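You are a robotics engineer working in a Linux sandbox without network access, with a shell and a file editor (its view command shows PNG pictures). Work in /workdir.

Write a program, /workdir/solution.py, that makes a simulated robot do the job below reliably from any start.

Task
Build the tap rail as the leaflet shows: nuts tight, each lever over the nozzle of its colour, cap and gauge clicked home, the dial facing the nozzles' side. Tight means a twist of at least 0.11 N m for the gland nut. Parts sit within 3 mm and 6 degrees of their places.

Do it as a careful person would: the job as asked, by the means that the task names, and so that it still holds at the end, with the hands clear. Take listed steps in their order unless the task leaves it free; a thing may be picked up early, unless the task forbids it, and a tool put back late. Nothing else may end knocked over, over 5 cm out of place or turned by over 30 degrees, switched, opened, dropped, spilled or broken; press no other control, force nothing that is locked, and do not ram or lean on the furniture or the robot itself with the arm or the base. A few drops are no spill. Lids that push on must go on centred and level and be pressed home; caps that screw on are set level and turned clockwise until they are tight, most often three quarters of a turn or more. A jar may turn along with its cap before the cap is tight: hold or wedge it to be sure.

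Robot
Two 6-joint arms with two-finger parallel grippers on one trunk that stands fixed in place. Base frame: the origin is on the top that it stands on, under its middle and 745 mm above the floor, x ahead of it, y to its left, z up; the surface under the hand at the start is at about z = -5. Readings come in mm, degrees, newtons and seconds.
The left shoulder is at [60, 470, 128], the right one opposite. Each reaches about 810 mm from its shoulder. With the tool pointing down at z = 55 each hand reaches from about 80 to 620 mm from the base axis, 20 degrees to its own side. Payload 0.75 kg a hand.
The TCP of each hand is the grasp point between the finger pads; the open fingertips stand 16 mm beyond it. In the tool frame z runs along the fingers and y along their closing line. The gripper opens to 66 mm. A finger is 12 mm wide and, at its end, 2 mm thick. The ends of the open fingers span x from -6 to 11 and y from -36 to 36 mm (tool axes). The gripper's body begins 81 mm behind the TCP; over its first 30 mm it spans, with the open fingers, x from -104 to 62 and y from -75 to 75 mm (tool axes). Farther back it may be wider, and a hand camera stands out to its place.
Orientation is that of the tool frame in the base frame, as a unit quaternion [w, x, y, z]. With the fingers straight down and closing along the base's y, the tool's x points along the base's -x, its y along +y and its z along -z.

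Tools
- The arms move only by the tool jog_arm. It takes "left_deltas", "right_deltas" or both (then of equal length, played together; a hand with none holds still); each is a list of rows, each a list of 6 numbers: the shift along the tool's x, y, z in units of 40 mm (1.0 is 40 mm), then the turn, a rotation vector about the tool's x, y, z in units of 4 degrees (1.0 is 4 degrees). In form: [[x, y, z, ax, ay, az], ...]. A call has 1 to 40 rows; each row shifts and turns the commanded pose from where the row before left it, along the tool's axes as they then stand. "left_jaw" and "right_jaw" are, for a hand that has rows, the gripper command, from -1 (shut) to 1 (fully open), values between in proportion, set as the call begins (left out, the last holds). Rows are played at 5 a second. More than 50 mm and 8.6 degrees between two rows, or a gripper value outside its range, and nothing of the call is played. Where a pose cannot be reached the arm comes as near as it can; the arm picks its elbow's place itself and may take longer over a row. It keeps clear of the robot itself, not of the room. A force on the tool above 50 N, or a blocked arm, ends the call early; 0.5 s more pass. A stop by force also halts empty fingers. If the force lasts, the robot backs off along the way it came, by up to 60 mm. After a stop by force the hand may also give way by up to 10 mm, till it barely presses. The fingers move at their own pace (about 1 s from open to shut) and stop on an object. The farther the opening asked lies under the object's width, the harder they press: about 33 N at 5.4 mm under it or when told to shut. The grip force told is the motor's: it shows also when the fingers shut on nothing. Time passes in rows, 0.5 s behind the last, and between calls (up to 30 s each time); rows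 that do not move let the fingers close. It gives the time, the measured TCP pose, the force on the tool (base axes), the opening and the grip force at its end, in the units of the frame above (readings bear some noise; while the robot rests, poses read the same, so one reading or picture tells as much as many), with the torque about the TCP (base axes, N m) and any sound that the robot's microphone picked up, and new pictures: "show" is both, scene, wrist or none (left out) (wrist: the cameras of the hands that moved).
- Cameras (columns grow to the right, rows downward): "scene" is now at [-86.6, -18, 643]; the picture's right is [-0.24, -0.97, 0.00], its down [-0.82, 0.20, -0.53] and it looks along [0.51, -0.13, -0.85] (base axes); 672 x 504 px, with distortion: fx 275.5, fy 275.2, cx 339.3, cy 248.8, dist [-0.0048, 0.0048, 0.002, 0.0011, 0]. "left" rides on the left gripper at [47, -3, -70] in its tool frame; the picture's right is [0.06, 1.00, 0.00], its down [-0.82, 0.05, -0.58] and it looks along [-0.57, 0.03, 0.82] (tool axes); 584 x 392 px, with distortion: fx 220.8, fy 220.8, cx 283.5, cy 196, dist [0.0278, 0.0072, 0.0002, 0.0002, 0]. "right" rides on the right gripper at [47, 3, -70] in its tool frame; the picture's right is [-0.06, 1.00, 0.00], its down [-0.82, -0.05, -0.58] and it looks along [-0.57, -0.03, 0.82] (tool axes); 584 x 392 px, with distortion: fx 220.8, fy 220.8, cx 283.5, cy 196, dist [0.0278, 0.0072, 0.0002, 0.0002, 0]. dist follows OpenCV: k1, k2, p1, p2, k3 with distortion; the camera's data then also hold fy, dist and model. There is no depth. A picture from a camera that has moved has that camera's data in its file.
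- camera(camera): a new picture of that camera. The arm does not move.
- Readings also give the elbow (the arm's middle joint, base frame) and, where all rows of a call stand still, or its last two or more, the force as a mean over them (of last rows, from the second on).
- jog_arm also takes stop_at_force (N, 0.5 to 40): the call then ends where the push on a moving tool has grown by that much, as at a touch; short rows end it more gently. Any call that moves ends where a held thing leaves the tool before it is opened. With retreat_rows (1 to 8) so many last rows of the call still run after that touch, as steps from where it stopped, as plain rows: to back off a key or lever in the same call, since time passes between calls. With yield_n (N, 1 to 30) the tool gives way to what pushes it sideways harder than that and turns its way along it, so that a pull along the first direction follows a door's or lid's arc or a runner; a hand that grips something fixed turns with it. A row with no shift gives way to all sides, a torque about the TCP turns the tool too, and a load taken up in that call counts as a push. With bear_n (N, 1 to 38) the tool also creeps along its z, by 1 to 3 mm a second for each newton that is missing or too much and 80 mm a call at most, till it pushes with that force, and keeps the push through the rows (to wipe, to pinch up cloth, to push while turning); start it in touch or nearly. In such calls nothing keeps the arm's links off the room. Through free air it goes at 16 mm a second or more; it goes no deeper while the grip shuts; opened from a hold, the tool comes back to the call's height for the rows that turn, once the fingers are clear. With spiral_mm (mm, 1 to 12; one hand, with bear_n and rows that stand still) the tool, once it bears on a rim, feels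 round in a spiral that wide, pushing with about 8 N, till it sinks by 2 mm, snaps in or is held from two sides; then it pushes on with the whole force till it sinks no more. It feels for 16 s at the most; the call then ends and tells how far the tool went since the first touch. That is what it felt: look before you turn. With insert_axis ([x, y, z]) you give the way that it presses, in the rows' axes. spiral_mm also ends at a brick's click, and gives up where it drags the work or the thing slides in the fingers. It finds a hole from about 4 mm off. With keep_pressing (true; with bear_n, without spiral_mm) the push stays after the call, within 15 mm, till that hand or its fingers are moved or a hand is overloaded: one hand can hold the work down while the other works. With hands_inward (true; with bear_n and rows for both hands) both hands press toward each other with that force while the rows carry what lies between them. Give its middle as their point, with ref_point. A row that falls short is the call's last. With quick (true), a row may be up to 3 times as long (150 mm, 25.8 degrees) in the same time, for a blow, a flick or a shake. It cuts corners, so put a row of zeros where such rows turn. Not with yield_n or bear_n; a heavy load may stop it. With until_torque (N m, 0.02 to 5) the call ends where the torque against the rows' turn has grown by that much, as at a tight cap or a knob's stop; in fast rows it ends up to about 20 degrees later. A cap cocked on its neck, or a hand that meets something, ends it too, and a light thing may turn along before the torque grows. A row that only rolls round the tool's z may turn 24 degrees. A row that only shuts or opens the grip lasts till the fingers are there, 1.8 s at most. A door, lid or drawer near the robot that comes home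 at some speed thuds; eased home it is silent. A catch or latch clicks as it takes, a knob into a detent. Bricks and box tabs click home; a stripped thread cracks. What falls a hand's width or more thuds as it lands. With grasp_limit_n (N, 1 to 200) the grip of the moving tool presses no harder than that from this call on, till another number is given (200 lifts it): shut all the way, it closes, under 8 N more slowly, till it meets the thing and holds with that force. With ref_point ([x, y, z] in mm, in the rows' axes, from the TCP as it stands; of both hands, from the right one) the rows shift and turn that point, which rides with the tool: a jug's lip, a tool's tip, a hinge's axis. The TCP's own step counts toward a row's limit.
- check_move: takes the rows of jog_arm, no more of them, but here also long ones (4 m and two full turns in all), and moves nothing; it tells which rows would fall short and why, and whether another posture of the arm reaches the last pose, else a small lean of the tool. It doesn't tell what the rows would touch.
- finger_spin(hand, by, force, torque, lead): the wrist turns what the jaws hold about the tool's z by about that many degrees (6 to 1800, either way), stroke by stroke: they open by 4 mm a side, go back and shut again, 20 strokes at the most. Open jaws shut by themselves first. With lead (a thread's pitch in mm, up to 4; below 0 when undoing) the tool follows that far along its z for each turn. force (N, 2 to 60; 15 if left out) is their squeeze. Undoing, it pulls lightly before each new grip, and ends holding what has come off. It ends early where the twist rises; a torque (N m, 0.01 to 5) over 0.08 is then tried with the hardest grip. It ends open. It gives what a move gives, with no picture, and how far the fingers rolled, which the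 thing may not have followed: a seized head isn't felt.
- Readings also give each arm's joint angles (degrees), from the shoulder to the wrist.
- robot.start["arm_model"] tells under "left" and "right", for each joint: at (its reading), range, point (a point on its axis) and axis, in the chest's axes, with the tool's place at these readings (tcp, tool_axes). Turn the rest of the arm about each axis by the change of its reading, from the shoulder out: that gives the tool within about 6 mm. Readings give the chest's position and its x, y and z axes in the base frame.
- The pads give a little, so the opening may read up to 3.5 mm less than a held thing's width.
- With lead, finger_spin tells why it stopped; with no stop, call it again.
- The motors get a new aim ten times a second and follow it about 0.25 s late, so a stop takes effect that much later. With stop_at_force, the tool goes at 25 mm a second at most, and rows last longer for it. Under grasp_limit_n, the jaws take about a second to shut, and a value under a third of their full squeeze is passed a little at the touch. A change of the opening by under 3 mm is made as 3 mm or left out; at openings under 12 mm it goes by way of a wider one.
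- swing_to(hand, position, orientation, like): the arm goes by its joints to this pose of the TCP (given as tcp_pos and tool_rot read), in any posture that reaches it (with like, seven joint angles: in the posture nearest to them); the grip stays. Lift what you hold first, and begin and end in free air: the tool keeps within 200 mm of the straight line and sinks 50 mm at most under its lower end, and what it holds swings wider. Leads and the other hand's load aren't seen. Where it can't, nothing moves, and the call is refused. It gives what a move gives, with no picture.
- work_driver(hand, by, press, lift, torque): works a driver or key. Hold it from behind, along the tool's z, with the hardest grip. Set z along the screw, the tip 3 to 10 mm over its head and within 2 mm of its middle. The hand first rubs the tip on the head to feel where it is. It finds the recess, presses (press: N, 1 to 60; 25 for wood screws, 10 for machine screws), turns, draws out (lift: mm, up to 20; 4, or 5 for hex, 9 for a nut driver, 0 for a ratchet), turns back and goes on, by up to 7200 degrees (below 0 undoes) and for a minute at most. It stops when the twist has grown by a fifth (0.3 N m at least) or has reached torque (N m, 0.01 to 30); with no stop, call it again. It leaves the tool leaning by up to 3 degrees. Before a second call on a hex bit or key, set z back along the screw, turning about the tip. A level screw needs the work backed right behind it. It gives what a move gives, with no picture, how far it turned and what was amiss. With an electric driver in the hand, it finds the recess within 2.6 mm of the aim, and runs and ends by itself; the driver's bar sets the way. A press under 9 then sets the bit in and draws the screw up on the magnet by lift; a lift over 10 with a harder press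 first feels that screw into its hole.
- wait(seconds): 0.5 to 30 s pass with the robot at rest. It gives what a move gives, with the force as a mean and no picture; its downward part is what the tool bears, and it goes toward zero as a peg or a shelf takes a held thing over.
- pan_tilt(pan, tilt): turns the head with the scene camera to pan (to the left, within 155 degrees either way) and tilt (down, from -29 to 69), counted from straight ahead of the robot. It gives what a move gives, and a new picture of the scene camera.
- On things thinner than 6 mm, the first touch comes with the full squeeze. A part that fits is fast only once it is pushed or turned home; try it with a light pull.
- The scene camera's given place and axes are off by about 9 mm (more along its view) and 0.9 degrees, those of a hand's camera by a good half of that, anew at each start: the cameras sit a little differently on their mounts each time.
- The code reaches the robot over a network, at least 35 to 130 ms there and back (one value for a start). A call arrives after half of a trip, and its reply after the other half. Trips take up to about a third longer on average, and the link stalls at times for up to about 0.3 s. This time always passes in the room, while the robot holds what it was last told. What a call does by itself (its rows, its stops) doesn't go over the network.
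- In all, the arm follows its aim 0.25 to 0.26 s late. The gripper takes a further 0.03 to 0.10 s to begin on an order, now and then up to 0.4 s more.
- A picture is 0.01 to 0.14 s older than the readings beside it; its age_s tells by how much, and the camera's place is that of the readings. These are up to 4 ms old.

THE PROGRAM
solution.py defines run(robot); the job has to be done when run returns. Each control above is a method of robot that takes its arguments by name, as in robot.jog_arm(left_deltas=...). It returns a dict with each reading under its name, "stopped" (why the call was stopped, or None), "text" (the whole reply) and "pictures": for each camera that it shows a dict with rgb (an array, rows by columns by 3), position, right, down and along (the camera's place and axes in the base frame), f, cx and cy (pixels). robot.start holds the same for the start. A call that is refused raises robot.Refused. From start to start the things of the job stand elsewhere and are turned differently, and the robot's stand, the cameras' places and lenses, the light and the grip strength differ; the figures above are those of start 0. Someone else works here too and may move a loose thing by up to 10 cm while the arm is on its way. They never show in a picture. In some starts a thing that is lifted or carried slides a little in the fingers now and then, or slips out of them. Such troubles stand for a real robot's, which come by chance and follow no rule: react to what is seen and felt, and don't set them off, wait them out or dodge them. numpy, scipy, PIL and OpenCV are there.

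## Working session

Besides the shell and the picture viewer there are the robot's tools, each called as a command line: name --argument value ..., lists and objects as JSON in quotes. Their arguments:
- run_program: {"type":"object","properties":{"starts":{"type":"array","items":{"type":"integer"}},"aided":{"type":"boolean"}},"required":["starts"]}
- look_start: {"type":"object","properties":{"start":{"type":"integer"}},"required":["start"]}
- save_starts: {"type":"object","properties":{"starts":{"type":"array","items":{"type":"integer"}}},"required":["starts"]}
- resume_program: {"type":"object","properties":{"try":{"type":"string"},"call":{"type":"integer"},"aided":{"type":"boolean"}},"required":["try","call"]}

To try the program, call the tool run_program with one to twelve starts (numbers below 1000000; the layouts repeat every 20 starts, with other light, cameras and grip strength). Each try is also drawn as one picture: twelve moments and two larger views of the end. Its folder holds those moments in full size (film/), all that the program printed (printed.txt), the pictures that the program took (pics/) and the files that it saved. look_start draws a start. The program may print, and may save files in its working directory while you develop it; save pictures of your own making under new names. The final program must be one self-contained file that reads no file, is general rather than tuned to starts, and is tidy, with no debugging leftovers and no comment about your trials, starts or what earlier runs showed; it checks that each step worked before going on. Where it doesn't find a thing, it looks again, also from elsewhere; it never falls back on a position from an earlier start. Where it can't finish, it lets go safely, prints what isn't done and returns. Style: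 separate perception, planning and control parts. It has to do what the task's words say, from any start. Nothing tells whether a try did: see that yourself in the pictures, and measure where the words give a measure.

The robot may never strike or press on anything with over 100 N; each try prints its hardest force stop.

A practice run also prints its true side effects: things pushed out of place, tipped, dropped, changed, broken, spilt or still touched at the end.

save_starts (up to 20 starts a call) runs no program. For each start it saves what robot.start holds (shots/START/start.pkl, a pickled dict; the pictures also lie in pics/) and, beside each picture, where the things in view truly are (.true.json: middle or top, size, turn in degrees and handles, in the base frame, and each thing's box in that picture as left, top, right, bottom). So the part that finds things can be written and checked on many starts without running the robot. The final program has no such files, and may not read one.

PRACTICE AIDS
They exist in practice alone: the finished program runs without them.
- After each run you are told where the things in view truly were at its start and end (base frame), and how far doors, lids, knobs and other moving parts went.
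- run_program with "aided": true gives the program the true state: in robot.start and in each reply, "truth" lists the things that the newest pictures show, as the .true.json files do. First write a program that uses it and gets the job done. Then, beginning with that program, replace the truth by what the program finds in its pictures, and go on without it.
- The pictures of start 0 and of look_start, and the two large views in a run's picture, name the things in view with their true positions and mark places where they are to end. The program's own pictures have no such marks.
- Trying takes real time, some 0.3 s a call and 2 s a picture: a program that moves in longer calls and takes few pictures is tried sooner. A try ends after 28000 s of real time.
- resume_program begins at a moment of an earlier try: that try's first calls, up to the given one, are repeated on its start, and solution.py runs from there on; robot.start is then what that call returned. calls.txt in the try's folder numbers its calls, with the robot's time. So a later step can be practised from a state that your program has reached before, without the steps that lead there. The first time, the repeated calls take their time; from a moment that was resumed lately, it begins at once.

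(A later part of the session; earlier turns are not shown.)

```bash
cd /workdir && cat src/25_models.py src/27_kinds.py src/40_view.py
```

```text
# ----------------------------------------------------------------------------
# The things of the job. The rail's frame has x from the spigot to the socket,
# the nozzles toward -y, and its origin under the middle of the plate.
# ----------------------------------------------------------------------------

BOSSES = (-66.0, 0.0, 66.0)
SPIGOT, SOCKET = -120.0, 120.0
BAR_TOP, BOSS_TOP, SPIGOT_TOP, SOCKET_TOP = 28.1, 54.0, 45.0, 44.6
BOARD_TOP = 10.0
THREAD_PITCH, NUT_DOWN, TIGHT = 1.0, 46.0, 0.27

# The holder rings on each parts board: x, y, outer and inner radius, and top.
HOLDERS = {"left": [(x, 70.6, 17.6, 10.3, 26.0) for x in (-65.4, 0, 65.4)], "right": [(0, 60.5, 14.1, 7.0, 25.0)]}


def rail_shape():
    s = Shape()
    s.box((-145.3, -38.3, 0), (145.3, 38.3, 7.2))
    s.rectangle((-145.3, -38.3), (145.3, 38.3), 7.2, [24, 8])
    s.box((-137.3, -14.9, 7.2), (137.3, 14.9, BAR_TOP))
    s.rectangle((-137.3, -14.9), (137.3, 14.9), BAR_TOP, [48, 8])
    for x in BOSSES:
        boss, nozzle = shift(x, 0, 0), shift(x, 0, 19.5) @ turn(X, 90)
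        s.cone(15, BAR_TOP, 15, 46.2, 3, boss)
        s.cone(12.6, 46.2, 12.6, BOSS_TOP, 2, boss)
        s.ring(15, BAR_TOP, 20, 0, boss)
        s.ring(15, 46.2, 16, 0, boss)
        s.ring(12.6, BOSS_TOP, 20, 0, boss)
        s.ring(10.75, BOSS_TOP, 28, 1, boss)
        s.cone(8.1, 14.9, 8.1, 21, 1, nozzle)
        s.ring(8.1, 21, 10, 0, nozzle)
        s.cone(4.5, 21, 4.5, 39.2, 5, nozzle)
    s.cone(4.5, 14.9, 4.5, 39.2, 5, shift(-100, 0, 19.5) @ turn(X, -90))
    spigot, socket = shift(SPIGOT, 0, 0), shift(SOCKET, 0, 0)
    s.cone(10, BAR_TOP, 10, 33, 1, spigot)
    s.cone(6, 33, 6, SPIGOT_TOP, 3, spigot)
    s.ring(10, 33, 20, 0, spigot)
    s.ring(3.2, SPIGOT_TOP, 12, 1, spigot)
    s.cone(11, BAR_TOP, 11, SOCKET_TOP, 4, socket)
    s.ring(11, BAR_TOP, 20, 0, socket)
    s.ring(11, SOCKET_TOP, 20, 0, socket)
    s.ring(6.9, SOCKET_TOP, 18, 1, socket)
    return s


def board_shape(holders):
    """A parts board with its wooden border and its holder rings."""
    s = Shape()
    s.box((-100, -110, 0), (100, 110, BOARD_TOP))
    s.rectangle((-99.7, -109.7), (99.7, 109.7), BOARD_TOP, [24])
    s.rectangle((-93.6, -103.6), (93.6, 103.6), BOARD_TOP, [24], 1)
    for x, y, outer, inner, top in holders:
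        s.cone(outer, BOARD_TOP, outer, top, 0, shift(x, y, 0))
        s.ring(outer, top, 24, 0, shift(x, y, 0))
        s.ring(inner, top, 16, 1, shift(x, y, 0))
    return s


def leaflet_shape():
    """The leaflet: a sheet that leans back from its front edge, and the stand behind it."""
    s, lean = Shape(), turn(X, -27)
    s.box((-210, 0, 0), (210, 85, 297), lean)
    s.box((-210, 90, 0), (210, 193, 170))
    s.loop(apply(lean, [(-210, 0, 0), (210, 0, 0), (210, 0, 297), (-210, 0, 297)]), [30, 20], -1)
    return s


def robot_shape():
    """What stands of the robot on the table: the head's pole and the arms' feet."""
    s = Shape()
    s.cone(62, -10, 62, 25)
    s.cone(40, 25, 40, 650)
    for y in (-470, 470):
        s.box((-140, y - 110, -10), (176, y + 110, 4))
        s.cone(104, 0, 104, 22, 0, shift(60, y, 0))
        s.cone(76, 22, 76, 165, 0, shift(60, y, 0))
    return s


def keep_out_shape():
    """The room around its pole and its feet into which the robot lets no hand go."""
    s = robot_shape()
    for y in (-470, 470):
        s.cone(110, 0, 110, 86, 0, shift(60, y, 0))
        s.cone(86, 86, 86, 165, 0, shift(60, y, 0))
    return s


def room_shape():
    """The table under the middle of the work place, and the bounds that the arms stay within."""
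    s = Shape()
    s.box((-1000, -1000, -100), (1000, 1000, 0))
    s.box((345, -1000, 0), (1000, 1000, 1000))
    for y in (-1000, 710):
        s.box((-1000, y, 0), (1000, y + 290, 1000))
    return s


def plug_shape():
    """A plug. Its stem ends in a flat key whose long side runs along y, like the plug's bore."""
    s = Shape()
    s.cone(8.5, 0, 10, 24, 8)
    s.cone(5.95, 24, 5.95, 45, 7)
    for radius, z, count in (8.5, 0, 18), (10, 24, 24), (5.95, 24, 10), (5.95, 45, 14):
        s.ring(radius, z, count)
    s.box((-3.2, -4.4, 45), (3.2, 4.4, 55))
    s.rectangle((-3.2, -4.4), (3.2, 4.4), 55, [7, 9])
    for x, y in itertools.product((-3.2, 3.2), (-4.4, 4.4)):
        s.line((x, y, 45), (x, y, 55), 4)
    return s


def nut_shape():
    s = Shape()
    s.cone(18, 0, 18, 12.2, 4)
    s.cone(18, 12.2, 16.65, 14)
    for radius, z, count in (17.9, 0, 32), (18, 12.2, 32), (16.65, 14, 32), (6.55, 14, 20):
        s.ring(radius, z, count)
    s.ring(14, 0, 28, 1, turn(X, 180))
    return s


def cap_shape():
    s = Shape()
    s.cone(11.1, 0, 11.1, 15.6, 6)
    s.cone(11.1, 15.6, 9.7, 18.8)
    s.cone(9.7, 18.8, 3, 20)
    for radius, z, count in (11.1, 0, 24), (11.1, 15.6, 24), (9.7, 18.8, 20):
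        s.ring(radius, z, count)
    s.ring(6.6, 0, 18, 1, turn(X, 180))
    return s


def lever_shape():
    """A lever, with its hole about z and its handle toward -y."""
    s = Shape()
    s.box((-9.95, -10, 0), (9.95, 9.8, 14))
    s.box((-6.2, -45.8, 0), (6.2, -10, 14))
    side = [(9.95, 9.8), (9.95, -8.8), (5.85, -15), (6.8, -45.8)]
    plan = side + [(-x, y) for x, y in side[::-1]]
    for z in (0.25, 13.75):
        s.loop([(x, y, z) for x, y in plan], [7, 3, 10, 5, 10, 3, 7, 7])
    hole = [(-3.85, -5.15, 0), (3.85, -5.15, 0), (3.85, 5.15, 0), (-3.85, 5.15, 0)]
    for frame in shift(0, 0, 14), turn(Y, 180):
        s.loop(apply(frame, hole), [4, 5], 1)
    return s


def gauge_shape():
    """The gauge, with z from the tip of its stem upward and its dial toward -y."""
    s, body = Shape(), shift(0, 0, 51.5) @ turn(X, -90)
    s.cone(24, -6.3, 24, 10.4, 6, body)
    s.cone(25, -11.2, 25, -6.3, 2, body)
    for radius, z, count in (22.8, -11.2, 36), (25, -11.2, 44), (25, -6.3, 44), (24, 10.4, 44):
        s.ring(radius, z, count, 0, body)
    s.cone(6.05, 0, 6.05, 15.9, 6)
    s.cone(9.1, 15.9, 9.1, 24, 4)
    s.cone(5, 24, 5, 28)
    for radius, z, count in (6.05, 0, 12), (9.1, 15.9, 16), (9.1, 24, 16):
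        s.ring(radius, z, count)
    return s


# Where a part can be pinched: a closing line of None is any line across its axis. The depths say
# how far the fingertips may reach beyond the point, the best first. A rough hold only serves to
# carry the part to another place on the table.
Hold = collections.namedtuple("Hold", "point closing width depths rough", defaults=[False])


class Kind:
    """A sort of part.

    hue is that of its colour (None for grey). rests are the turns in which it lies on a level
    floor, the most useful first, and leans those in which it may lean on something. In its twin
    poses it is the same as before; after one of its mix_ups, each a pivot and a turn, it only
    looks much the same.
    """

    def __init__(self, name, shape, hue, rests, leans, twins, mix_ups, holds):
        self.name, self.shape, self.hue, self.twins, self.holds = name, shape, hue, twins, holds
        self.rests, self.leans = ([pose(matrix=rotation(v)) for v in turns] for turns in (rests, leans))
        self.round, self.fine_holds = holds[0].closing is None, [hold for hold in holds if not hold.rough]
        self.middle = (shape.points.min(0) + shape.points.max(0)) / 2
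        self.radius = np.linalg.norm(shape.points - self.middle, axis=1).max()
        self.mix_ups = mix_ups + [(self.middle, 25 * axis) for axis in (X, -X, Y, -Y)]
        lattice = self.middle + np.array(list(itertools.product(range(-39, 40, 3), repeat=3)))
        core = lattice[shape.clearance(lattice) < -2]
        self.core = core[::1 + 2 * (len(core) // 400)]

    def standing(self, attitude, spot):
        """The pose with that attitude whose bulk is over spot and whose lowest point is level with it."""
        turned = pose(matrix=attitude[:3, :3])
        foot = np.r_[apply(turned, self.core).mean(0)[:2], apply(turned, self.shape.points)[:, 2].min()]
        return pose(spot - foot) @ turned

    def attitudes(self, place):
        """The rests with each side down that there is; a round part keeps down the side that it has."""
        spins = [turn(Z, 90 - heading(place[2, :3]))] if self.round else self.twins
        return [rest @ spin for rest in self.rests for spin in spins]

    def settled(self, place):
        """The pose tipped about its middle into the nearest of the rests."""
        nearest = max((attitude[2, :3] for attitude in self.attitudes(place)), key=place[2, :3].dot)
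        return place @ pose(self.middle, alignment(nearest, place[2, :3])) @ pose(-self.middle)


def yaws(step):
    return [turn(Z, angle) for angle in range(0, 360, step)]


def lever_kind(colour, hue):
    return Kind(f"{colour} lever", LEVER, hue,
                rests=[(0, 0, 0), (4, 90, 4)], leans=[(18, 0, 0), (-18, 0, 0), (0, 35, 0), (0, -35, 0)],
                twins=[np.eye(4), shift(0, 0, 14) @ turn(Y, 180)],
                mix_ups=[((0, -18, 7), v) for v in (180 * Z, 90 * Y, 50 * Y, -50 * Y)],
                holds=[Hold((0, 0, 7), X, 19.9, (5.5, 3.5, 2)), Hold((0, -29, 7), X, 12.6, (5.5, 3), True),
                       Hold((0, -14, 7), Z, 14, (6, 3), True), Hold((0, -18, 7), Y, 55.6, (4, 2), True)])


RAIL, LEVER = rail_shape(), lever_shape()
OVERTURNS = [180 * X, 90 * X, -90 * X, 90 * Y, -90 * Y]
PLUG = Kind("taper plug", plug_shape(), 63,
            rests=[(0, 0, 0), (86.5, 0, 0)], leans=[(62, 0, 0), (105, 0, 0)], twins=yaws(180),
            mix_ups=[((0, 0, 24), v) for v in (180 * X, 30 * Z, 60 * Z, 90 * Z, 120 * Z, 150 * Z)],
            holds=[Hold((0, 0, 36), None, 12, (9, 7, 5, 3.5)), Hold((0, 0, 18), None, 20, (7, 4), True),
                   Hold((0, 0, 27.5), Z, 55, (4, 2), True)])
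NUT = Kind("gland nut", nut_shape(), None,
           rests=[(0, 0, 0), (90, 0, 0), (180, 0, 0)], leans=[(27, 0, 0), (55, 0, 0)], twins=yaws(15),
           mix_ups=[((0, 0, 7), 180 * X)], holds=[Hold((0, 0, 7), None, 36, (5.5, 3.5, 2))])
CAP = Kind("blanking cap", cap_shape(), 37,
           rests=[(0, 0, 0), (90, 0, 0), (180, 0, 0)], leans=[(35, 0, 0)], twins=yaws(15),
           mix_ups=[((0, 0, 10), v) for v in OVERTURNS], holds=[Hold((0, 0, 9), None, 22.2, (6, 4, 2.5))])
GAUGE = Kind("pressure gauge", gauge_shape(), 66,
             rests=[(90, 0, 0), (-90, 0, 0)], leans=[(72, 0, 0), (108, 0, 0), (88, 16, -16), (88, -16, 16)],
             twins=[np.eye(4)], mix_ups=[((0, 0, 51.5), v) for v in [180 * Z, *np.outer(range(10, 360, 20), Y)]],
             holds=[Hold((0, 0, 51.5), X, 48.5, (7, 5, 3)), Hold((0, 0, 60), Y, 22, (9,))]
             + [Hold((0, 0, 51.5), rotation(Y * angle) @ X, 48.5, (7, 3, -2), True) for angle in range(-60, 61, 20)])
LEVERS = [lever_kind("red", 7), lever_kind("yellow", 80), lever_kind("blue", -125)]
KIT = collections.Counter([PLUG, NUT] * len(BOSSES) + LEVERS + [CAP, GAUGE])


class Part:
    """A part and its pose. While it is held it has a hold, and a grasp: its pose in the tool's frame."""

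    def __init__(self, kind, place):
        self.kind, self.shape, self.pose = kind, kind.shape, place
        self.grasp, self.hold, self.seat = None, None, None
        self.fast, self.adjustments, self.sunk = False, 0, 0.0

    @property
    def middle(self):
        return apply(self.pose, self.kind.core).mean(0)


class Seat:
    """A place on a landmark that takes a part from above.

    A part that is more than its play off the middle is stopped at the height rim; else it sinks to home.
    """

    def __init__(self, kind, base, x, y, rim, home, play):
        self.kind, self.base, self.x, self.y, self.rim, self.home, self.play = kind, base, x, y, rim, home, play
        self.droop = shift(0, 0.7, 0.7) @ turn(X, 5.3) if kind in LEVERS else np.eye(4)

    def pose(self, yaw=0.0):
        return self.base.pose @ shift(self.x, self.y, self.home) @ turn(Z, yaw)

    def holds(self, part):
        """Whether a part is down in the seat, and upright."""
        error = self.error(part)
        return error[2] < 3.5 and np.linalg.norm(error[3:5]) < 9

    def error(self, part):
        """The shift and turn by which a part, or the nearest of its twins, is off the seat."""
        errors = [difference(inverse(self.pose()) @ part.pose @ twin, np.eye(4)) for twin in self.kind.twins]
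        return min(errors, key=lambda error: np.linalg.norm(error[3:]))


# ----------------------------------------------------------------------------
# Perception: pictures, and the fitting of a shape's edges to them.
# ----------------------------------------------------------------------------

def stated_camera_pose(picture):
    u, _, vt = np.linalg.svd(np.c_[picture["right"], picture["down"], picture["along"]])
    return pose(picture["position"], u @ vt)


class View:
    """A picture with its lens, the camera's pose, the arm's read joints and a mask of what the fingers cover."""

    def __init__(self, picture, camera_pose=None, joints=None):
        self.pose, self.joints = stated_camera_pose(picture) if camera_pose is None else camera_pose, joints
        self.focal = np.array([picture["f"], picture.get("fy", picture["f"])], float)
        self.centre = np.array([picture["cx"], picture["cy"]], float)
        self.distortion = np.array(picture.get("dist", np.zeros(5)), float)
        self.rgb = np.asarray(picture["rgb"])
        self.size = np.array(self.rgb.shape[1::-1])
        self.covered = np.ones(self.rgb.shape[:2], bool)
        self.covered[2:-2, 2:-2] = False
        self.image = cv2.GaussianBlur(self.rgb.astype(np.float32), (0, 0), 0.6)
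        steps = np.linalg.norm(np.diff(self.image[:self.size[1] // 3:3], axis=1), axis=2)
        self.noise = max(float(np.median(steps)), 1.0)
        colours = self.image[:self.size[1] // 2:4, ::4].reshape(-1, 3) + 1
        colours = colours[colours.min(1) >= min(35, np.median(colours.min(1)))]
        self.grey = np.median(colours / colours.mean(1, keepdims=True), axis=0)
        self.edge_maps, self.closing_line, self.half_gap = {}, np.zeros(4), 0.0

    def seen_from(self, camera_pose):
        other = copy.copy(self)
        other.pose = camera_pose
        return other

    @property
    def eye(self):
        return self.pose[:3, 3]

    def edges(self, tolerance):
        if tolerance not in self.edge_maps:
            self.edge_maps[tolerance] = EdgeMap(self, tolerance)
        return self.edge_maps[tolerance]

    def sharpness(self, points):
        """1 for points near enough to make out a part, 0 for those too far away."""
        return np.clip((420 - np.linalg.norm(points - self.eye, axis=1)) / 100, 0, 1)

    def local(self, points):
        return (points - self.eye) @ self.pose[:3, :3]

    def through_lens(self, x, y, z):
        """The column and row at which a point in the camera's frame appears."""
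        depth = np.maximum(z, 0.4 * np.maximum(np.abs(x), np.abs(y)) + 1e-3)
        x, y = x / depth, y / depth
        (k1, k2, p1, p2, k3), (fx, fy), (cx, cy) = self.distortion.tolist(), self.focal.tolist(), self.centre.tolist()
        r = x * x + y * y
        gain = np.maximum(1 + r * (k1 + r * (k2 + r * k3)), 0.6) + 2 * (p1 * y + p2 * x)
        return (x * gain + p2 * r) * fx + cx, (y * gain + p1 * r) * fy + cy

    def project(self, points):
        return np.array(self.through_lens(*self.local(points).T)).T

    def on_plane(self, pixels, z):
        """Where the rays through these pixels meet the level plane at height z."""
        lens = np.array([[self.focal[0], 0, self.centre[0]], [0, self.focal[1], self.centre[1]], Z])
        flat = cv2.undistortPoints(np.array(pixels, float).reshape(-1, 1, 2), lens, self.distortion)
        rays = np.c_[flat.reshape(-1, 2), np.ones(len(flat))] @ self.pose[:3, :3].T
        return self.eye + rays * ((z - self.eye[2]) / np.minimum(rays[:, 2], -1e-3))[:, None]

    def index(self, columns, rows):
        """The number of the nearest pixel, counted row by row."""
        width, height = self.size.tolist()
        return (rows + 0.5).clip(0, height - 1).astype(np.int32) * width + (columns + 0.5).clip(0, width - 1).astype(np.int32)

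    def shows(self, pixels):
        return ~self.covered.take(self.index(*pixels.T))

    def between_fingers(self, points):
        return np.abs(self.local(points) @ self.closing_line[:3] + self.closing_line[3]) < self.half_gap

    def sample(self, pixels):
        return cv2.remap(self.image, pixels.astype(np.float32), None, cv2.INTER_LINEAR, borderMode=cv2.BORDER_REPLICATE)

    def tints(self, pixels):
        """The colours at these pixels against the table's grey, as complex numbers whose angle is the hue."""
        columns, rows = np.rint(pixels).astype(int).T
        red, green, blue = np.log(self.image[rows, columns] / self.grey + 12).T
        return red - green + 1j * (green - blue)

    def grain(self, colours):
        """How much such colours change from pixel to pixel by noise and by the texture of things."""
        return np.hypot(self.noise, 0.008 * colours.sum(-1))

    def crests(self):
        """For each pixel the contrast of an edge through it, and its doubled direction as a complex number."""
        dx, dy = (cv2.Sobel(self.image, cv2.CV_32F, *d) / 8 for d in ((1, 0), (0, 1)))
        doubled = (dx * dx - dy * dy).sum(2) + 2j * (dx * dy).sum(2)
        size = np.sqrt(np.abs(doubled)).astype(np.float32)
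        crest = size > 0.6 * cv2.dilate(size, np.ones((3, 3), np.uint8))
        return size / self.grain(self.image) * crest * ~self.covered, doubled / (np.abs(doubled) + 1e-6)

    def nearest_edges(self, pixels, normals, polarity, reach):
        """Offset along each normal to the likeliest edge within reach, and trust in it (0..1)."""
        offsets = np.arange(-math.ceil(reach * 2) - 2, math.ceil(reach * 2) + 3) * 0.5
        tangents = normals[:, ::-1] * [-1, 1]
        line = pixels[:, None] + offsets[:, None] * normals[:, None]
        left, middle, right = (self.sample(line + k * tangents[:, None]) for k in (-1, 0, 1))
        profile = (left + middle + right) / 3
        change = profile[:, 2:] - profile[:, :-2]
        across = np.linalg.norm(change, axis=2)
        along = np.linalg.norm(right - left, axis=2)[:, 2:-2] / 2
        before, peak, after = across[:, :-2], across[:, 1:-1], across[:, 2:]
        offsets = offsets[2:-2]
        valid = (peak >= before) & (peak > after) & (change.sum(2)[:, 1:-1] * polarity[:, None] >= 0)
        trust = valid * np.clip((peak / self.grain(profile[:, 2:-2]) - 1.5) / 3.5, 0, 1)
        trust *= np.clip(2 - 3 * along / (peak + 1e-6), 0, 1)
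        merit = trust * peak ** 0.4 * np.exp(-(offsets / reach) ** 2)
        best = np.arange(len(pixels)), merit.argmax(1)
        curve = np.minimum(before[best] - 2 * peak[best] + after[best], -1e-6)
        return offsets[best[1]] + 0.25 * (before[best] - after[best]) / curve * valid[best], trust[best]


Edges = collections.namedtuple("Edges", "pixels jacobian offset trust length")
Fit = collections.namedtuple("Fit", "pose support length information")

WIDE = (12, 9, 7, 5, 3.5, 2.5, 2, 1.5)
NEAR = (6, 4, 3, 2, 1.5)


def visible_outline(shape, place, view, clutter=None):
    """The shape's edge points that the view should show: place, pixel, normal, length, polarity."""
    eye = apply(inverse(place), view.eye)
    points, steps, polarity = shape.outline(eye)
    world = apply(place, points)
    pixels = view.project(world)
    keep = np.flatnonzero(view.shows(pixels) | view.between_fingers(world) & (np.abs(2 * pixels / view.size - 1) < 0.98).all(1))
    keep = keep[~shape.hides(points[keep], eye)] if len(keep) else keep
    if clutter is not None and len(keep):
        keep = keep[~clutter.hides(world[keep], view.eye, skin=1.5)]
    step = (view.project(apply(place, points[keep] + 0.1 * steps[keep])) - pixels[keep]) * 10
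    normals = unit(step)[:, ::-1] * [-1, 1]
    return world[keep], pixels[keep], normals, np.linalg.norm(step, axis=1), polarity[keep]


def match_edges(shape, place, view, reach, clutter=None):
    world, pixels, normals, length, polarity = visible_outline(shape, place, view, clutter)
    if not len(world):
        return Edges(pixels, np.zeros((0, 6)), length, length, length)
    offset, trust = view.nearest_edges(pixels, normals, polarity, reach)
    p = view.local(world)
    flat = normals * view.focal / p[:, 2:]
    by_shift = np.c_[flat, -(flat * p[:, :2]).sum(1) / p[:, 2]] @ view.pose[:3, :3].T
    by_turn = np.radians(np.cross(world - place[:3, 3], by_shift))
    return Edges(pixels, np.c_[by_shift, by_turn], offset, trust, np.minimum(length, 5.0))


def spread(sigmas, frame=np.eye(4)):
    """Information matrix of a pose known to these sigmas (3 shifts, 3 turns) along a frame's axes."""
    axes = np.kron(np.eye(2), frame[:3, :3])
    return axes @ np.diag(1 / np.square(np.array(sigmas, float))) @ axes.T


def fit(shape, views, start, prior, reaches=NEAR, clutter=None, anchor=None):
    """Moves the shape from start till its edges lie on those in the views.

    prior is the information with which the shape is held at anchor (start if left out).
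    The support is the share of the visible outline that then has an edge under it.
    """
    place, anchor = start, start if anchor is None else anchor
    for reach in reaches:
        parts = [match_edges(shape, place, view, reach, clutter) for view in views]
        edges = Edges(*(np.concatenate(column) for column in zip(*parts)))
        pull, step = prior @ difference(place, anchor), np.zeros(6)
        scale = 0.3 * reach
        for _ in range(4):
            miss = edges.offset - edges.jacobian @ step
            weight = edges.trust * edges.length / 8 / (scale ** 2 + miss ** 2)
            information = edges.jacobian.T @ (weight[:, None] * edges.jacobian)
            step = np.linalg.solve(information + prior, edges.jacobian.T @ (weight * edges.offset) - pull)
        place = nudge(place, step)
    agree = edges.trust * np.clip(2 - 1.6 * np.abs(edges.offset - edges.jacobian @ step), 0, 1)
    length = edges.length.sum()
    return Fit(place, float(agree @ edges.length / max(length, 1.0)), float(length), information)


def anchored(view, known):
    """The view with its camera's pose corrected by the known things that it shows."""
    seen = Shape().add(known, inverse(view.pose))
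    found = fit(seen, [view], view.pose, spread([1.5, 1.5, 1.5, 0.4, 0.4, 0.4]))
    return view.seen_from(view.pose @ inverse(found.pose) @ view.pose)


def mask_fingers(view, tool, opening):
    """Marks what the fingers may cover in a hand's view."""
    mask = np.zeros(view.covered.shape, np.uint8)
    for side in (1, -1):
        outer, front, back, inner = view.project(apply(tool, finger_corners(opening, side)))
        below = back + (inner - back) * 4
        beside = outer + (side * 2000, -60)
        polygon = [outer, front, back, below, (beside[0], below[1]), beside]
        cv2.fillPoly(mask, [np.rint(polygon).astype(np.int32)], 1)
    view.covered |= cv2.dilate(mask, np.ones((7, 7), np.uint8)) > 0
    view.closing_line, view.half_gap = (inverse(tool) @ view.pose)[1], opening / 2 + 0.5


class EdgeMap:
    """For each of eight directions, how surely an edge runs that way near each pixel."""

    def __init__(self, view, tolerance):
        contrast, direction = view.crests()
        strength = np.clip((contrast - 1.2) / 3, 0, 1)
        disc = cv2.getStructuringElement(cv2.MORPH_ELLIPSE, (2 * tolerance + 1,) * 2)
        layers = []
        for k in range(8):
            agree = np.cos(np.angle(direction) - k * np.pi / 4).clip(0) ** 3
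            layer = cv2.dilate((strength * agree).astype(np.float32), disc)
            layers.append(cv2.GaussianBlur(layer, (0, 0), 0.4 + 0.5 * tolerance))
        layers = np.array(layers)
        self.percents = np.rint(100 * (layers - 0.5 * layers.mean(0)) * ~view.covered).astype(np.int8)

    def sweep(self, view, shape, place, shifts, most=150):
        """For the shape at each of these shifts from place: edge found, and outline in view (px)."""
        eye = apply(inverse(place), view.eye)
        points, steps, _ = shape.outline(eye)
        keep = np.flatnonzero(~shape.hides(points, eye))
        stride = math.ceil(len(keep) / most)
        points, steps = apply(place, points[keep[::stride]]), steps[keep[::stride]] @ place[:3, :3].T
        step = view.project(points + steps / 2) - view.project(points - steps / 2)
        layer = np.rint(np.arctan2(step[:, 0], -step[:, 1]) * 8 / np.pi).astype(int) % 8
        x, y, z = (view.local(points).T.astype(np.float32)[:, None]
                   + (shifts @ view.pose[:3, :3]).T.astype(np.float32)[..., None])
        index = view.index(*view.through_lens(x, y, z))
        weight = np.minimum(np.linalg.norm(step, axis=1), 6.0) * stride
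        return self.percents.take(index + layer * view.covered.size) @ weight / 100, ~view.covered.take(index) @ weight


def grid(half_x, half_y, step):
    """Level shifts that cover a rectangle."""
    xs, ys = (np.arange(-(half // step), half // step + 1) * step for half in (half_x, half_y))
    return np.array([(x, y, 0.0) for x in xs for y in ys])


def likely_places(shape, views, places, shifts, count, slack=1.8, apart=8.0):
    """The best poses among all the places under all the shifts, by the edges that they explain."""
    maps = [view.edges(round(np.clip(slack * view.focal[0] / distance(view.eye, places[0][:3, 3]), 1, 3)))
            for view in views]
    found = []
    for place in places:
        edge, outline = np.sum([m.sweep(view, shape, place, shifts) for m, view in zip(maps, views)], axis=0)
        score = edge / (outline + 0.25 * outline.max() + 1)
        for _ in range(min(count, 3)):
            best = score.argmax()
            found.append((score[best], pose(shifts[best]) @ place))
            score[np.linalg.norm(shifts - shifts[best], axis=1) < apart] = -1
    chosen = []
    for _, place in sorted(found, key=lambda item: -item[0]):
        if all(np.abs(difference(place, other)).max() > apart for other in chosen):
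            chosen.append(place)
            if len(chosen) == count:
                break
    return chosen
```

```bash
cd /workdir && cat src/55_parts.py
```

```text
def best_views(views, point, count):
    """The nearest of the views that show the surroundings of a point."""
    around = point + 14 * np.array([X, -X, Y, -Y])
    showing = [view for view in views if view.shows(view.project(around)).all()]
    return sorted(showing, key=lambda view: distance(view.eye, point))[:count]


def likeness(tints, hue):
    """How like the hue each tint is, from 0 to 1."""
    depth = np.clip((np.abs(tints) - 0.1) / 0.15, 0, 1)
    return 1 - depth if hue is None else depth * np.exp(-(wrap(np.angle(tints, deg=True) - hue) / 32) ** 2)


def seen_tints(points, views, clutter):
    tints = [np.zeros(1)]
    for view in views:
        pixels = view.project(points)
        tints.append(view.tints(pixels[view.shows(pixels) & ~clutter.hides(points, view.eye, skin=1.5)]))
    return np.concatenate(tints)


def crowding(pixels, normals, others, other_normals, lengths):
    """How many of the other edges run through each edge point."""
    across, along = (way @ others.T - (way * pixels).sum(1)[:, None] for way in (normals, normals[:, ::-1] * [-1, 1]))
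    nearness = np.maximum(1 - (along / 4.5) ** 2 - (across / 2.5) ** 2, 0) * (normals @ other_normals.T) ** 2
    return nearness ** 2 @ lengths / 4.8


Finding = collections.namedtuple("Finding", "kind pose quality merit")


class Scene:
    """Some views of a spot, with the things there that are known already; a loose part must rest on them."""

    def __init__(self, views, known, spot, loose=True):
        self.views, self.solids, self.lines, self.loose = views, known.near(spot, 70), [], loose
        for view in views:
            _, pixels, normals, lengths, _ = visible_outline(self.solids, np.eye(4), view)
            parts = np.linspace(-0.4, 0.4, 5)[:, None, None] * normals[:, ::-1] * [-1, 1] * lengths[:, None]
            self.lines.append(((pixels + parts).reshape(-1, 2), np.tile(normals, (5, 1)), np.tile(lengths / 5, 5)))

    def judge(self, kind, place):
        """How well a part in this pose accounts for the edges and colours that nothing else accounts for."""
        explained = outline = 1e-6
        for view, lines in zip(self.views, self.lines):
            _, pixels, normals, lengths, polarity = visible_outline(kind.shape, place, view, self.solids)
            if len(pixels):
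                offset, trust = view.nearest_edges(pixels, normals, polarity, 1.5)
                lengths = np.minimum(lengths, 5.0)
                own = lengths / np.maximum(crowding(pixels, normals, pixels, normals, lengths), 1)
                own *= np.clip(1 - crowding(pixels, normals, *lines), 0, 1)
                explained += own @ (trust * np.clip(2 - 1.4 * np.abs(offset), 0, 1))
                outline += own.sum()
        colour = likeness(seen_tints(apply(place, kind.core), self.views, self.solids), kind.hue).mean()
        quality = explained / outline + 0.3 * (colour - 0.7)
        quality -= self.unrest(kind, place) if self.loose else 0
        return Finding(kind, place, quality, (quality - 0.3) * outline)

    def unrest(self, kind, place):
        """How unlikely it is that a part lies so: sunk in or afloat, leaning, or free to topple."""
        middle = apply(place, kind.core).mean(0)
        points = apply(place, kind.shape.points) - middle
        gap = self.solids.clearance(middle + points).min()
        lean = angle_between(place[2, :3], kind.settled(place)[2, :3])
        tips = [rotation(10 * yaw[:3, 0]) for yaw in yaws(45) if lean > 5]
        fall = max((self.solids.clearance(middle + points @ tip).min() - gap for tip in tips), default=0)
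        return 0.04 * max(abs(gap) - 2.5, 0) + 0.045 * min(lean / 6, 1) + 0.1 * np.clip(fall - 0.3, 0, 0.6)

    def fitted(self, kind, start, tipping):
        prior = spread([6, 6, 4, tipping, tipping, 15])
        return self.judge(kind, fit(kind.shape, self.views, start, prior, (5, 4, 3, 2.5, 2, 1.5), self.solids).pose)

    def refine(self, kind, starts):
        """The best fit from any of these poses, lying freely or flat."""
        findings = []
        for start in starts:
            flat = kind.settled(start)
            findings.append(self.fitted(kind, start, 0.4 if angle_between(start[2, :3], flat[2, :3]) < 1 else 12))
        best = max(findings, key=lambda finding: finding.merit)
        findings += [self.fitted(kind, kind.settled(best.pose), 0.4), self.fitted(kind, best.pose, 12)]
        return max(findings, key=lambda finding: finding.merit)

    def unmix(self, found):
        """The finding, or a better one among the poses that look much the same."""
        for _ in range(3):
            starts = [found.pose @ pose(pivot, rotation(v)) @ pose(np.negative(pivot)) for pivot, v in found.kind.mix_ups]
            starts += [pose(3.5 * way) @ found.pose for way in (X, -X, Y, -Y)]
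            other = self.refine(found.kind, starts)
            gain, found = other.merit - found.merit, max(found, other, key=lambda finding: finding.merit)
            if gain < 15 or found.merit < 0:
                break
        return found


def find_part(kind, views, spot, known, hunches=()):
    """The best fit of a part of this kind that lies, any way up, near a spot on the table."""
    reach = 16 + 0.55 * kind.radius
    shifts, starts = np.vstack([grid(reach, reach, 3.5) + floor * Z for floor in (0, BOARD_TOP)]), list(hunches)
    for attitude in kind.rests + kind.leans:
        step = 360 if kind.round and abs(attitude[2, 2]) > 0.99 else 15 if kind.radius > 22 else 30
        places = [kind.standing(yaw @ attitude, spot) for yaw in yaws(step)]
        starts += likely_places(kind.shape, views, places, shifts, 4 if attitude is kind.rests[0] else 2)
    scene = Scene(views, known, spot)
    return scene.unmix(scene.refine(kind, starts))


def identify(kinds, views, spot, known):
    """The finding of whichever of these kinds lies at a spot on the table, or None."""
    views = best_views(views, spot + 18 * Z, 3)
    tints = seen_tints(spot + grid(24, 24, 3) + 18 * Z, views[:1], known.near(spot, 70))
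    shares = {kind: likeness(tints, kind.hue).mean() for kind in kinds}
    likely = [kind for kind in kinds if views and (kind is GAUGE or shares[kind] > 0.02)
              and shares[kind] == max(shares[other] for other in kinds if other.shape is kind.shape)]
    findings = [find_part(kind, views, spot, known) for kind in likely]
    dbg("identify", spot, [(f.kind.name[:3], f.quality, round(f.merit)) for f in findings])
    return max((f for f in findings if f.quality > 0.48 and f.merit > 88), key=lambda f: f.merit, default=None)


class Traces:
    """The edges and colours in some views that belong to no known thing, laid onto the table."""

    HEIGHT = 20

    def __init__(self, views, bench):
        self.spots = apply(bench.frame, grid(340, 660, 6)) + self.HEIGHT * Z
        self.tree, self.views, self.marks = cKDTree(self.spots), views, []
        self.seen, self.tried = np.zeros(len(self.spots)), np.zeros(len(self.spots), bool)
        known = bench.obstacles()
        for view in views:
            (contrast, direction), lattice = view.crests(), np.argwhere(~view.covered[::2, ::2])[:, ::-1] * 2
            sharp, coloured = contrast > 4.5, lattice[np.abs(view.tints(lattice)) > 0.35]
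            pixels = np.vstack([np.argwhere(sharp)[:, ::-1], coloured, view.centre])
            ends, on_boards = (view.on_plane(pixels, bench.table + z + 4) for z in (0, BOARD_TOP))
            for board in bench.boards.values():
                inside = np.all(np.abs(apply(inverse(board.pose), on_boards)[:, :2]) < (88, 98), axis=1)
                ends[inside] = on_boards[inside]
            bare = ~known.hides(ends, view.eye, skin=-3.5)
            self.marks.append((ends[bare], np.r_[direction[sharp], np.zeros(len(coloured) + 1)][bare]))
            self.seen += view.shows(view.project(self.spots)) * view.sharpness(self.spots)

    def strongest(self):
        """The untried spot with the most marks around it, and their amount; a straight line hardly counts."""
        sums = np.zeros((3, len(self.spots)))
        for view, (ends, directions) in zip(self.views, self.marks):
            marks = ends + (view.eye - ends) * ((self.spots[0, 2] - ends[:, 2:]) / (view.eye[2] - ends[:, 2:]))
            pairs = self.tree.sparse_distance_matrix(cKDTree(marks), 32, output_type="ndarray")
            size = view.sharpness(marks) * np.linalg.norm(marks - view.eye, axis=1) / view.focal[0] / 3
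            weight, direction = size[pairs["j"]] * (1 - (pairs["v"] / 32) ** 2), directions[pairs["j"]]
            sums += [np.bincount(pairs["i"], weight * v, len(self.spots)) for v in (1, direction.real, direction.imag)]
        amount = (sums[0] - 0.9 * np.hypot(*sums[1:])) * ~self.tried / (self.seen + 0.5)
        best = amount.argmax()
        self.tried |= np.linalg.norm(self.spots - self.spots[best], axis=1) < 22
        return self.spots[best] - self.HEIGHT * Z, amount[best]

    def explain(self, part):
        solid = Shape().add(part.shape, part.pose)
        for k, (view, (ends, directions)) in enumerate(zip(self.views, self.marks)):
            bare = ~solid.hides(ends, view.eye, skin=-4.5)
            self.marks[k] = ends[bare], directions[bare]


def refind(part, view, bench):
    """The finding of a loose part that should still be about where it was."""
    kind, middle = part.kind, part.middle
    place, flat = bench.grounded(kind, part.pose), bench.grounded(kind, kind.settled(part.pose))
    tipping = 0.5 if angle_between(place[2, :3], flat[2, :3]) < 2 else 5
    scene, lever = Scene([view], bench.obstacles(part), middle), carry(middle - part.pose[:3, 3])
    shifts = np.array([pose(3 * way) for way in (0 * X, X, -X, Y, -Y)])
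    turned = [pose(middle, rotation(Z * angle)) @ pose(-middle) @ place for angle in (0, -10, 10)]
    if kind is PLUG:
        turned += [place @ turn(Z, angle) for angle in (-60, -30, 30, 60, 90)]
    best = None
    for starts, tip, spin in (shifts @ place, tipping, 2), (turned, tipping, 20), (shifts @ flat, 0.5, 2):
        prior = lever.T @ spread([5, 5, 1, tip, tip, spin]) @ lever
        fits = [fit(part.shape, [view], start, prior, NEAR, scene.solids) for start in starts]
        found = max((scene.judge(kind, each.pose) for each in fits), key=lambda finding: finding.merit)
        if best is None or found.merit > best.merit + 0.04 * abs(best.merit) + 4:
            best = found
    return best


def find_seated(part, views, bench):
    """The finding of a part that should be in its seat, but may be turned or stand proud."""
    seat, best = part.seat, None
    scene, yaw = Scene(views, bench.obstacles(part), part.middle, loose=False), seat.error(part)[5]
    spins = range(0, 180, 20) if part.kind is PLUG else [0] if part.kind.round else [0, -8, 8, -20, 20]
    prior = spread([0.7, 0.7, *((2, 3) if part.kind in LEVERS else (1, 1.5)), 1.5, 12], seat.pose())
    for height in np.arange(0, seat.rim - seat.home + 2, 5.5):
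        starts = [shift(0, 0, height) @ seat.pose(yaw + spin) @ seat.droop for spin in spins]
        fits = [fit(part.shape, views, start, prior, NEAR, scene.solids) for start in starts]
        found = max((scene.judge(part.kind, each.pose) for each in fits), key=lambda finding: finding.merit)
        if best is None or found.merit > 1.2 * max(best.merit, 0) + 12:
            best = found
    return best


def squared_up(grasp, hold):
    """The grasp after the closing pads have centred the part and turned it square to them."""
    closing = grasp[1, :3]
    wanted = unit(closing * [1, 1, 0]) if hold.closing is None else hold.closing * np.sign(closing @ hold.closing)
    grasp = grasp @ pose(hold.point, alignment(wanted, closing)) @ pose(np.negative(hold.point))
    return shift(0, -apply(grasp, hold.point)[1], 0) @ grasp


def find_in_hand(part, view):
    """The finding of a held part in a view whose camera is placed in the tool's frame."""
    point = apply(part.grasp, part.hold.point)
    scene, lever = Scene([view], Shape(), point, loose=False), carry(point - part.grasp[:3, 3])
    doubt = np.diag([2.0, 0.4, 2.0, 0.6, 4.0, 0.6]) ** 2
    if part.hold.closing is None:
        doubt[3:, 3:] += 8.0 ** 2 * np.outer(part.grasp[:3, 2], part.grasp[:3, 2])
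    slides, best = (-4, 0, 4), None
    slid = itertools.product(slides, [0], slides, [0], (-12, 0, 12), [0])
    cocked = itertools.product(slides, [0], slides, (-20, 20), (-15, 0, 15), [0])
    for steps, looseness, enough in ([[0] * 6], 0, 0.7), (slid, 0, 0.48), (cocked, 5, 0):
        prior = lever.T @ np.linalg.inv(doubt + np.diag([0, 0, 0, looseness, 0, looseness]) ** 2) @ lever
        for step in steps:
            start = nudge(pose(point), step) @ pose(-point) @ part.grasp
            found = scene.judge(part.kind, fit(part.shape, [view], start, prior, WIDE[1:]).pose)
            if best is None or found.merit > 1.15 * best.merit + 10 + 4 * looseness:
                best = found
        if best.quality > enough:
            break
    return best


def nozzle_colours(views, rail):
    """The kinds of lever that go with the coloured collars of the nozzles, from the spigot's end on."""
    known = Shape().add(RAIL, rail.pose)
    collar = [(8.1 * math.cos(angle), -18, 19.5 + 8.1 * math.sin(angle)) for angle in np.linspace(0.3, 2.84, 9)]
    tints = [seen_tints(apply(rail.pose @ shift(x, 0, 0), collar), views, known) for x in BOSSES]
    dbg("colours", [[likeness(t, kind.hue).mean() for kind in LEVERS] for t in tints])
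    return max(itertools.permutations(LEVERS),
               key=lambda kinds: sum(likeness(seen, kind.hue).mean() for seen, kind in zip(tints, kinds)))
```

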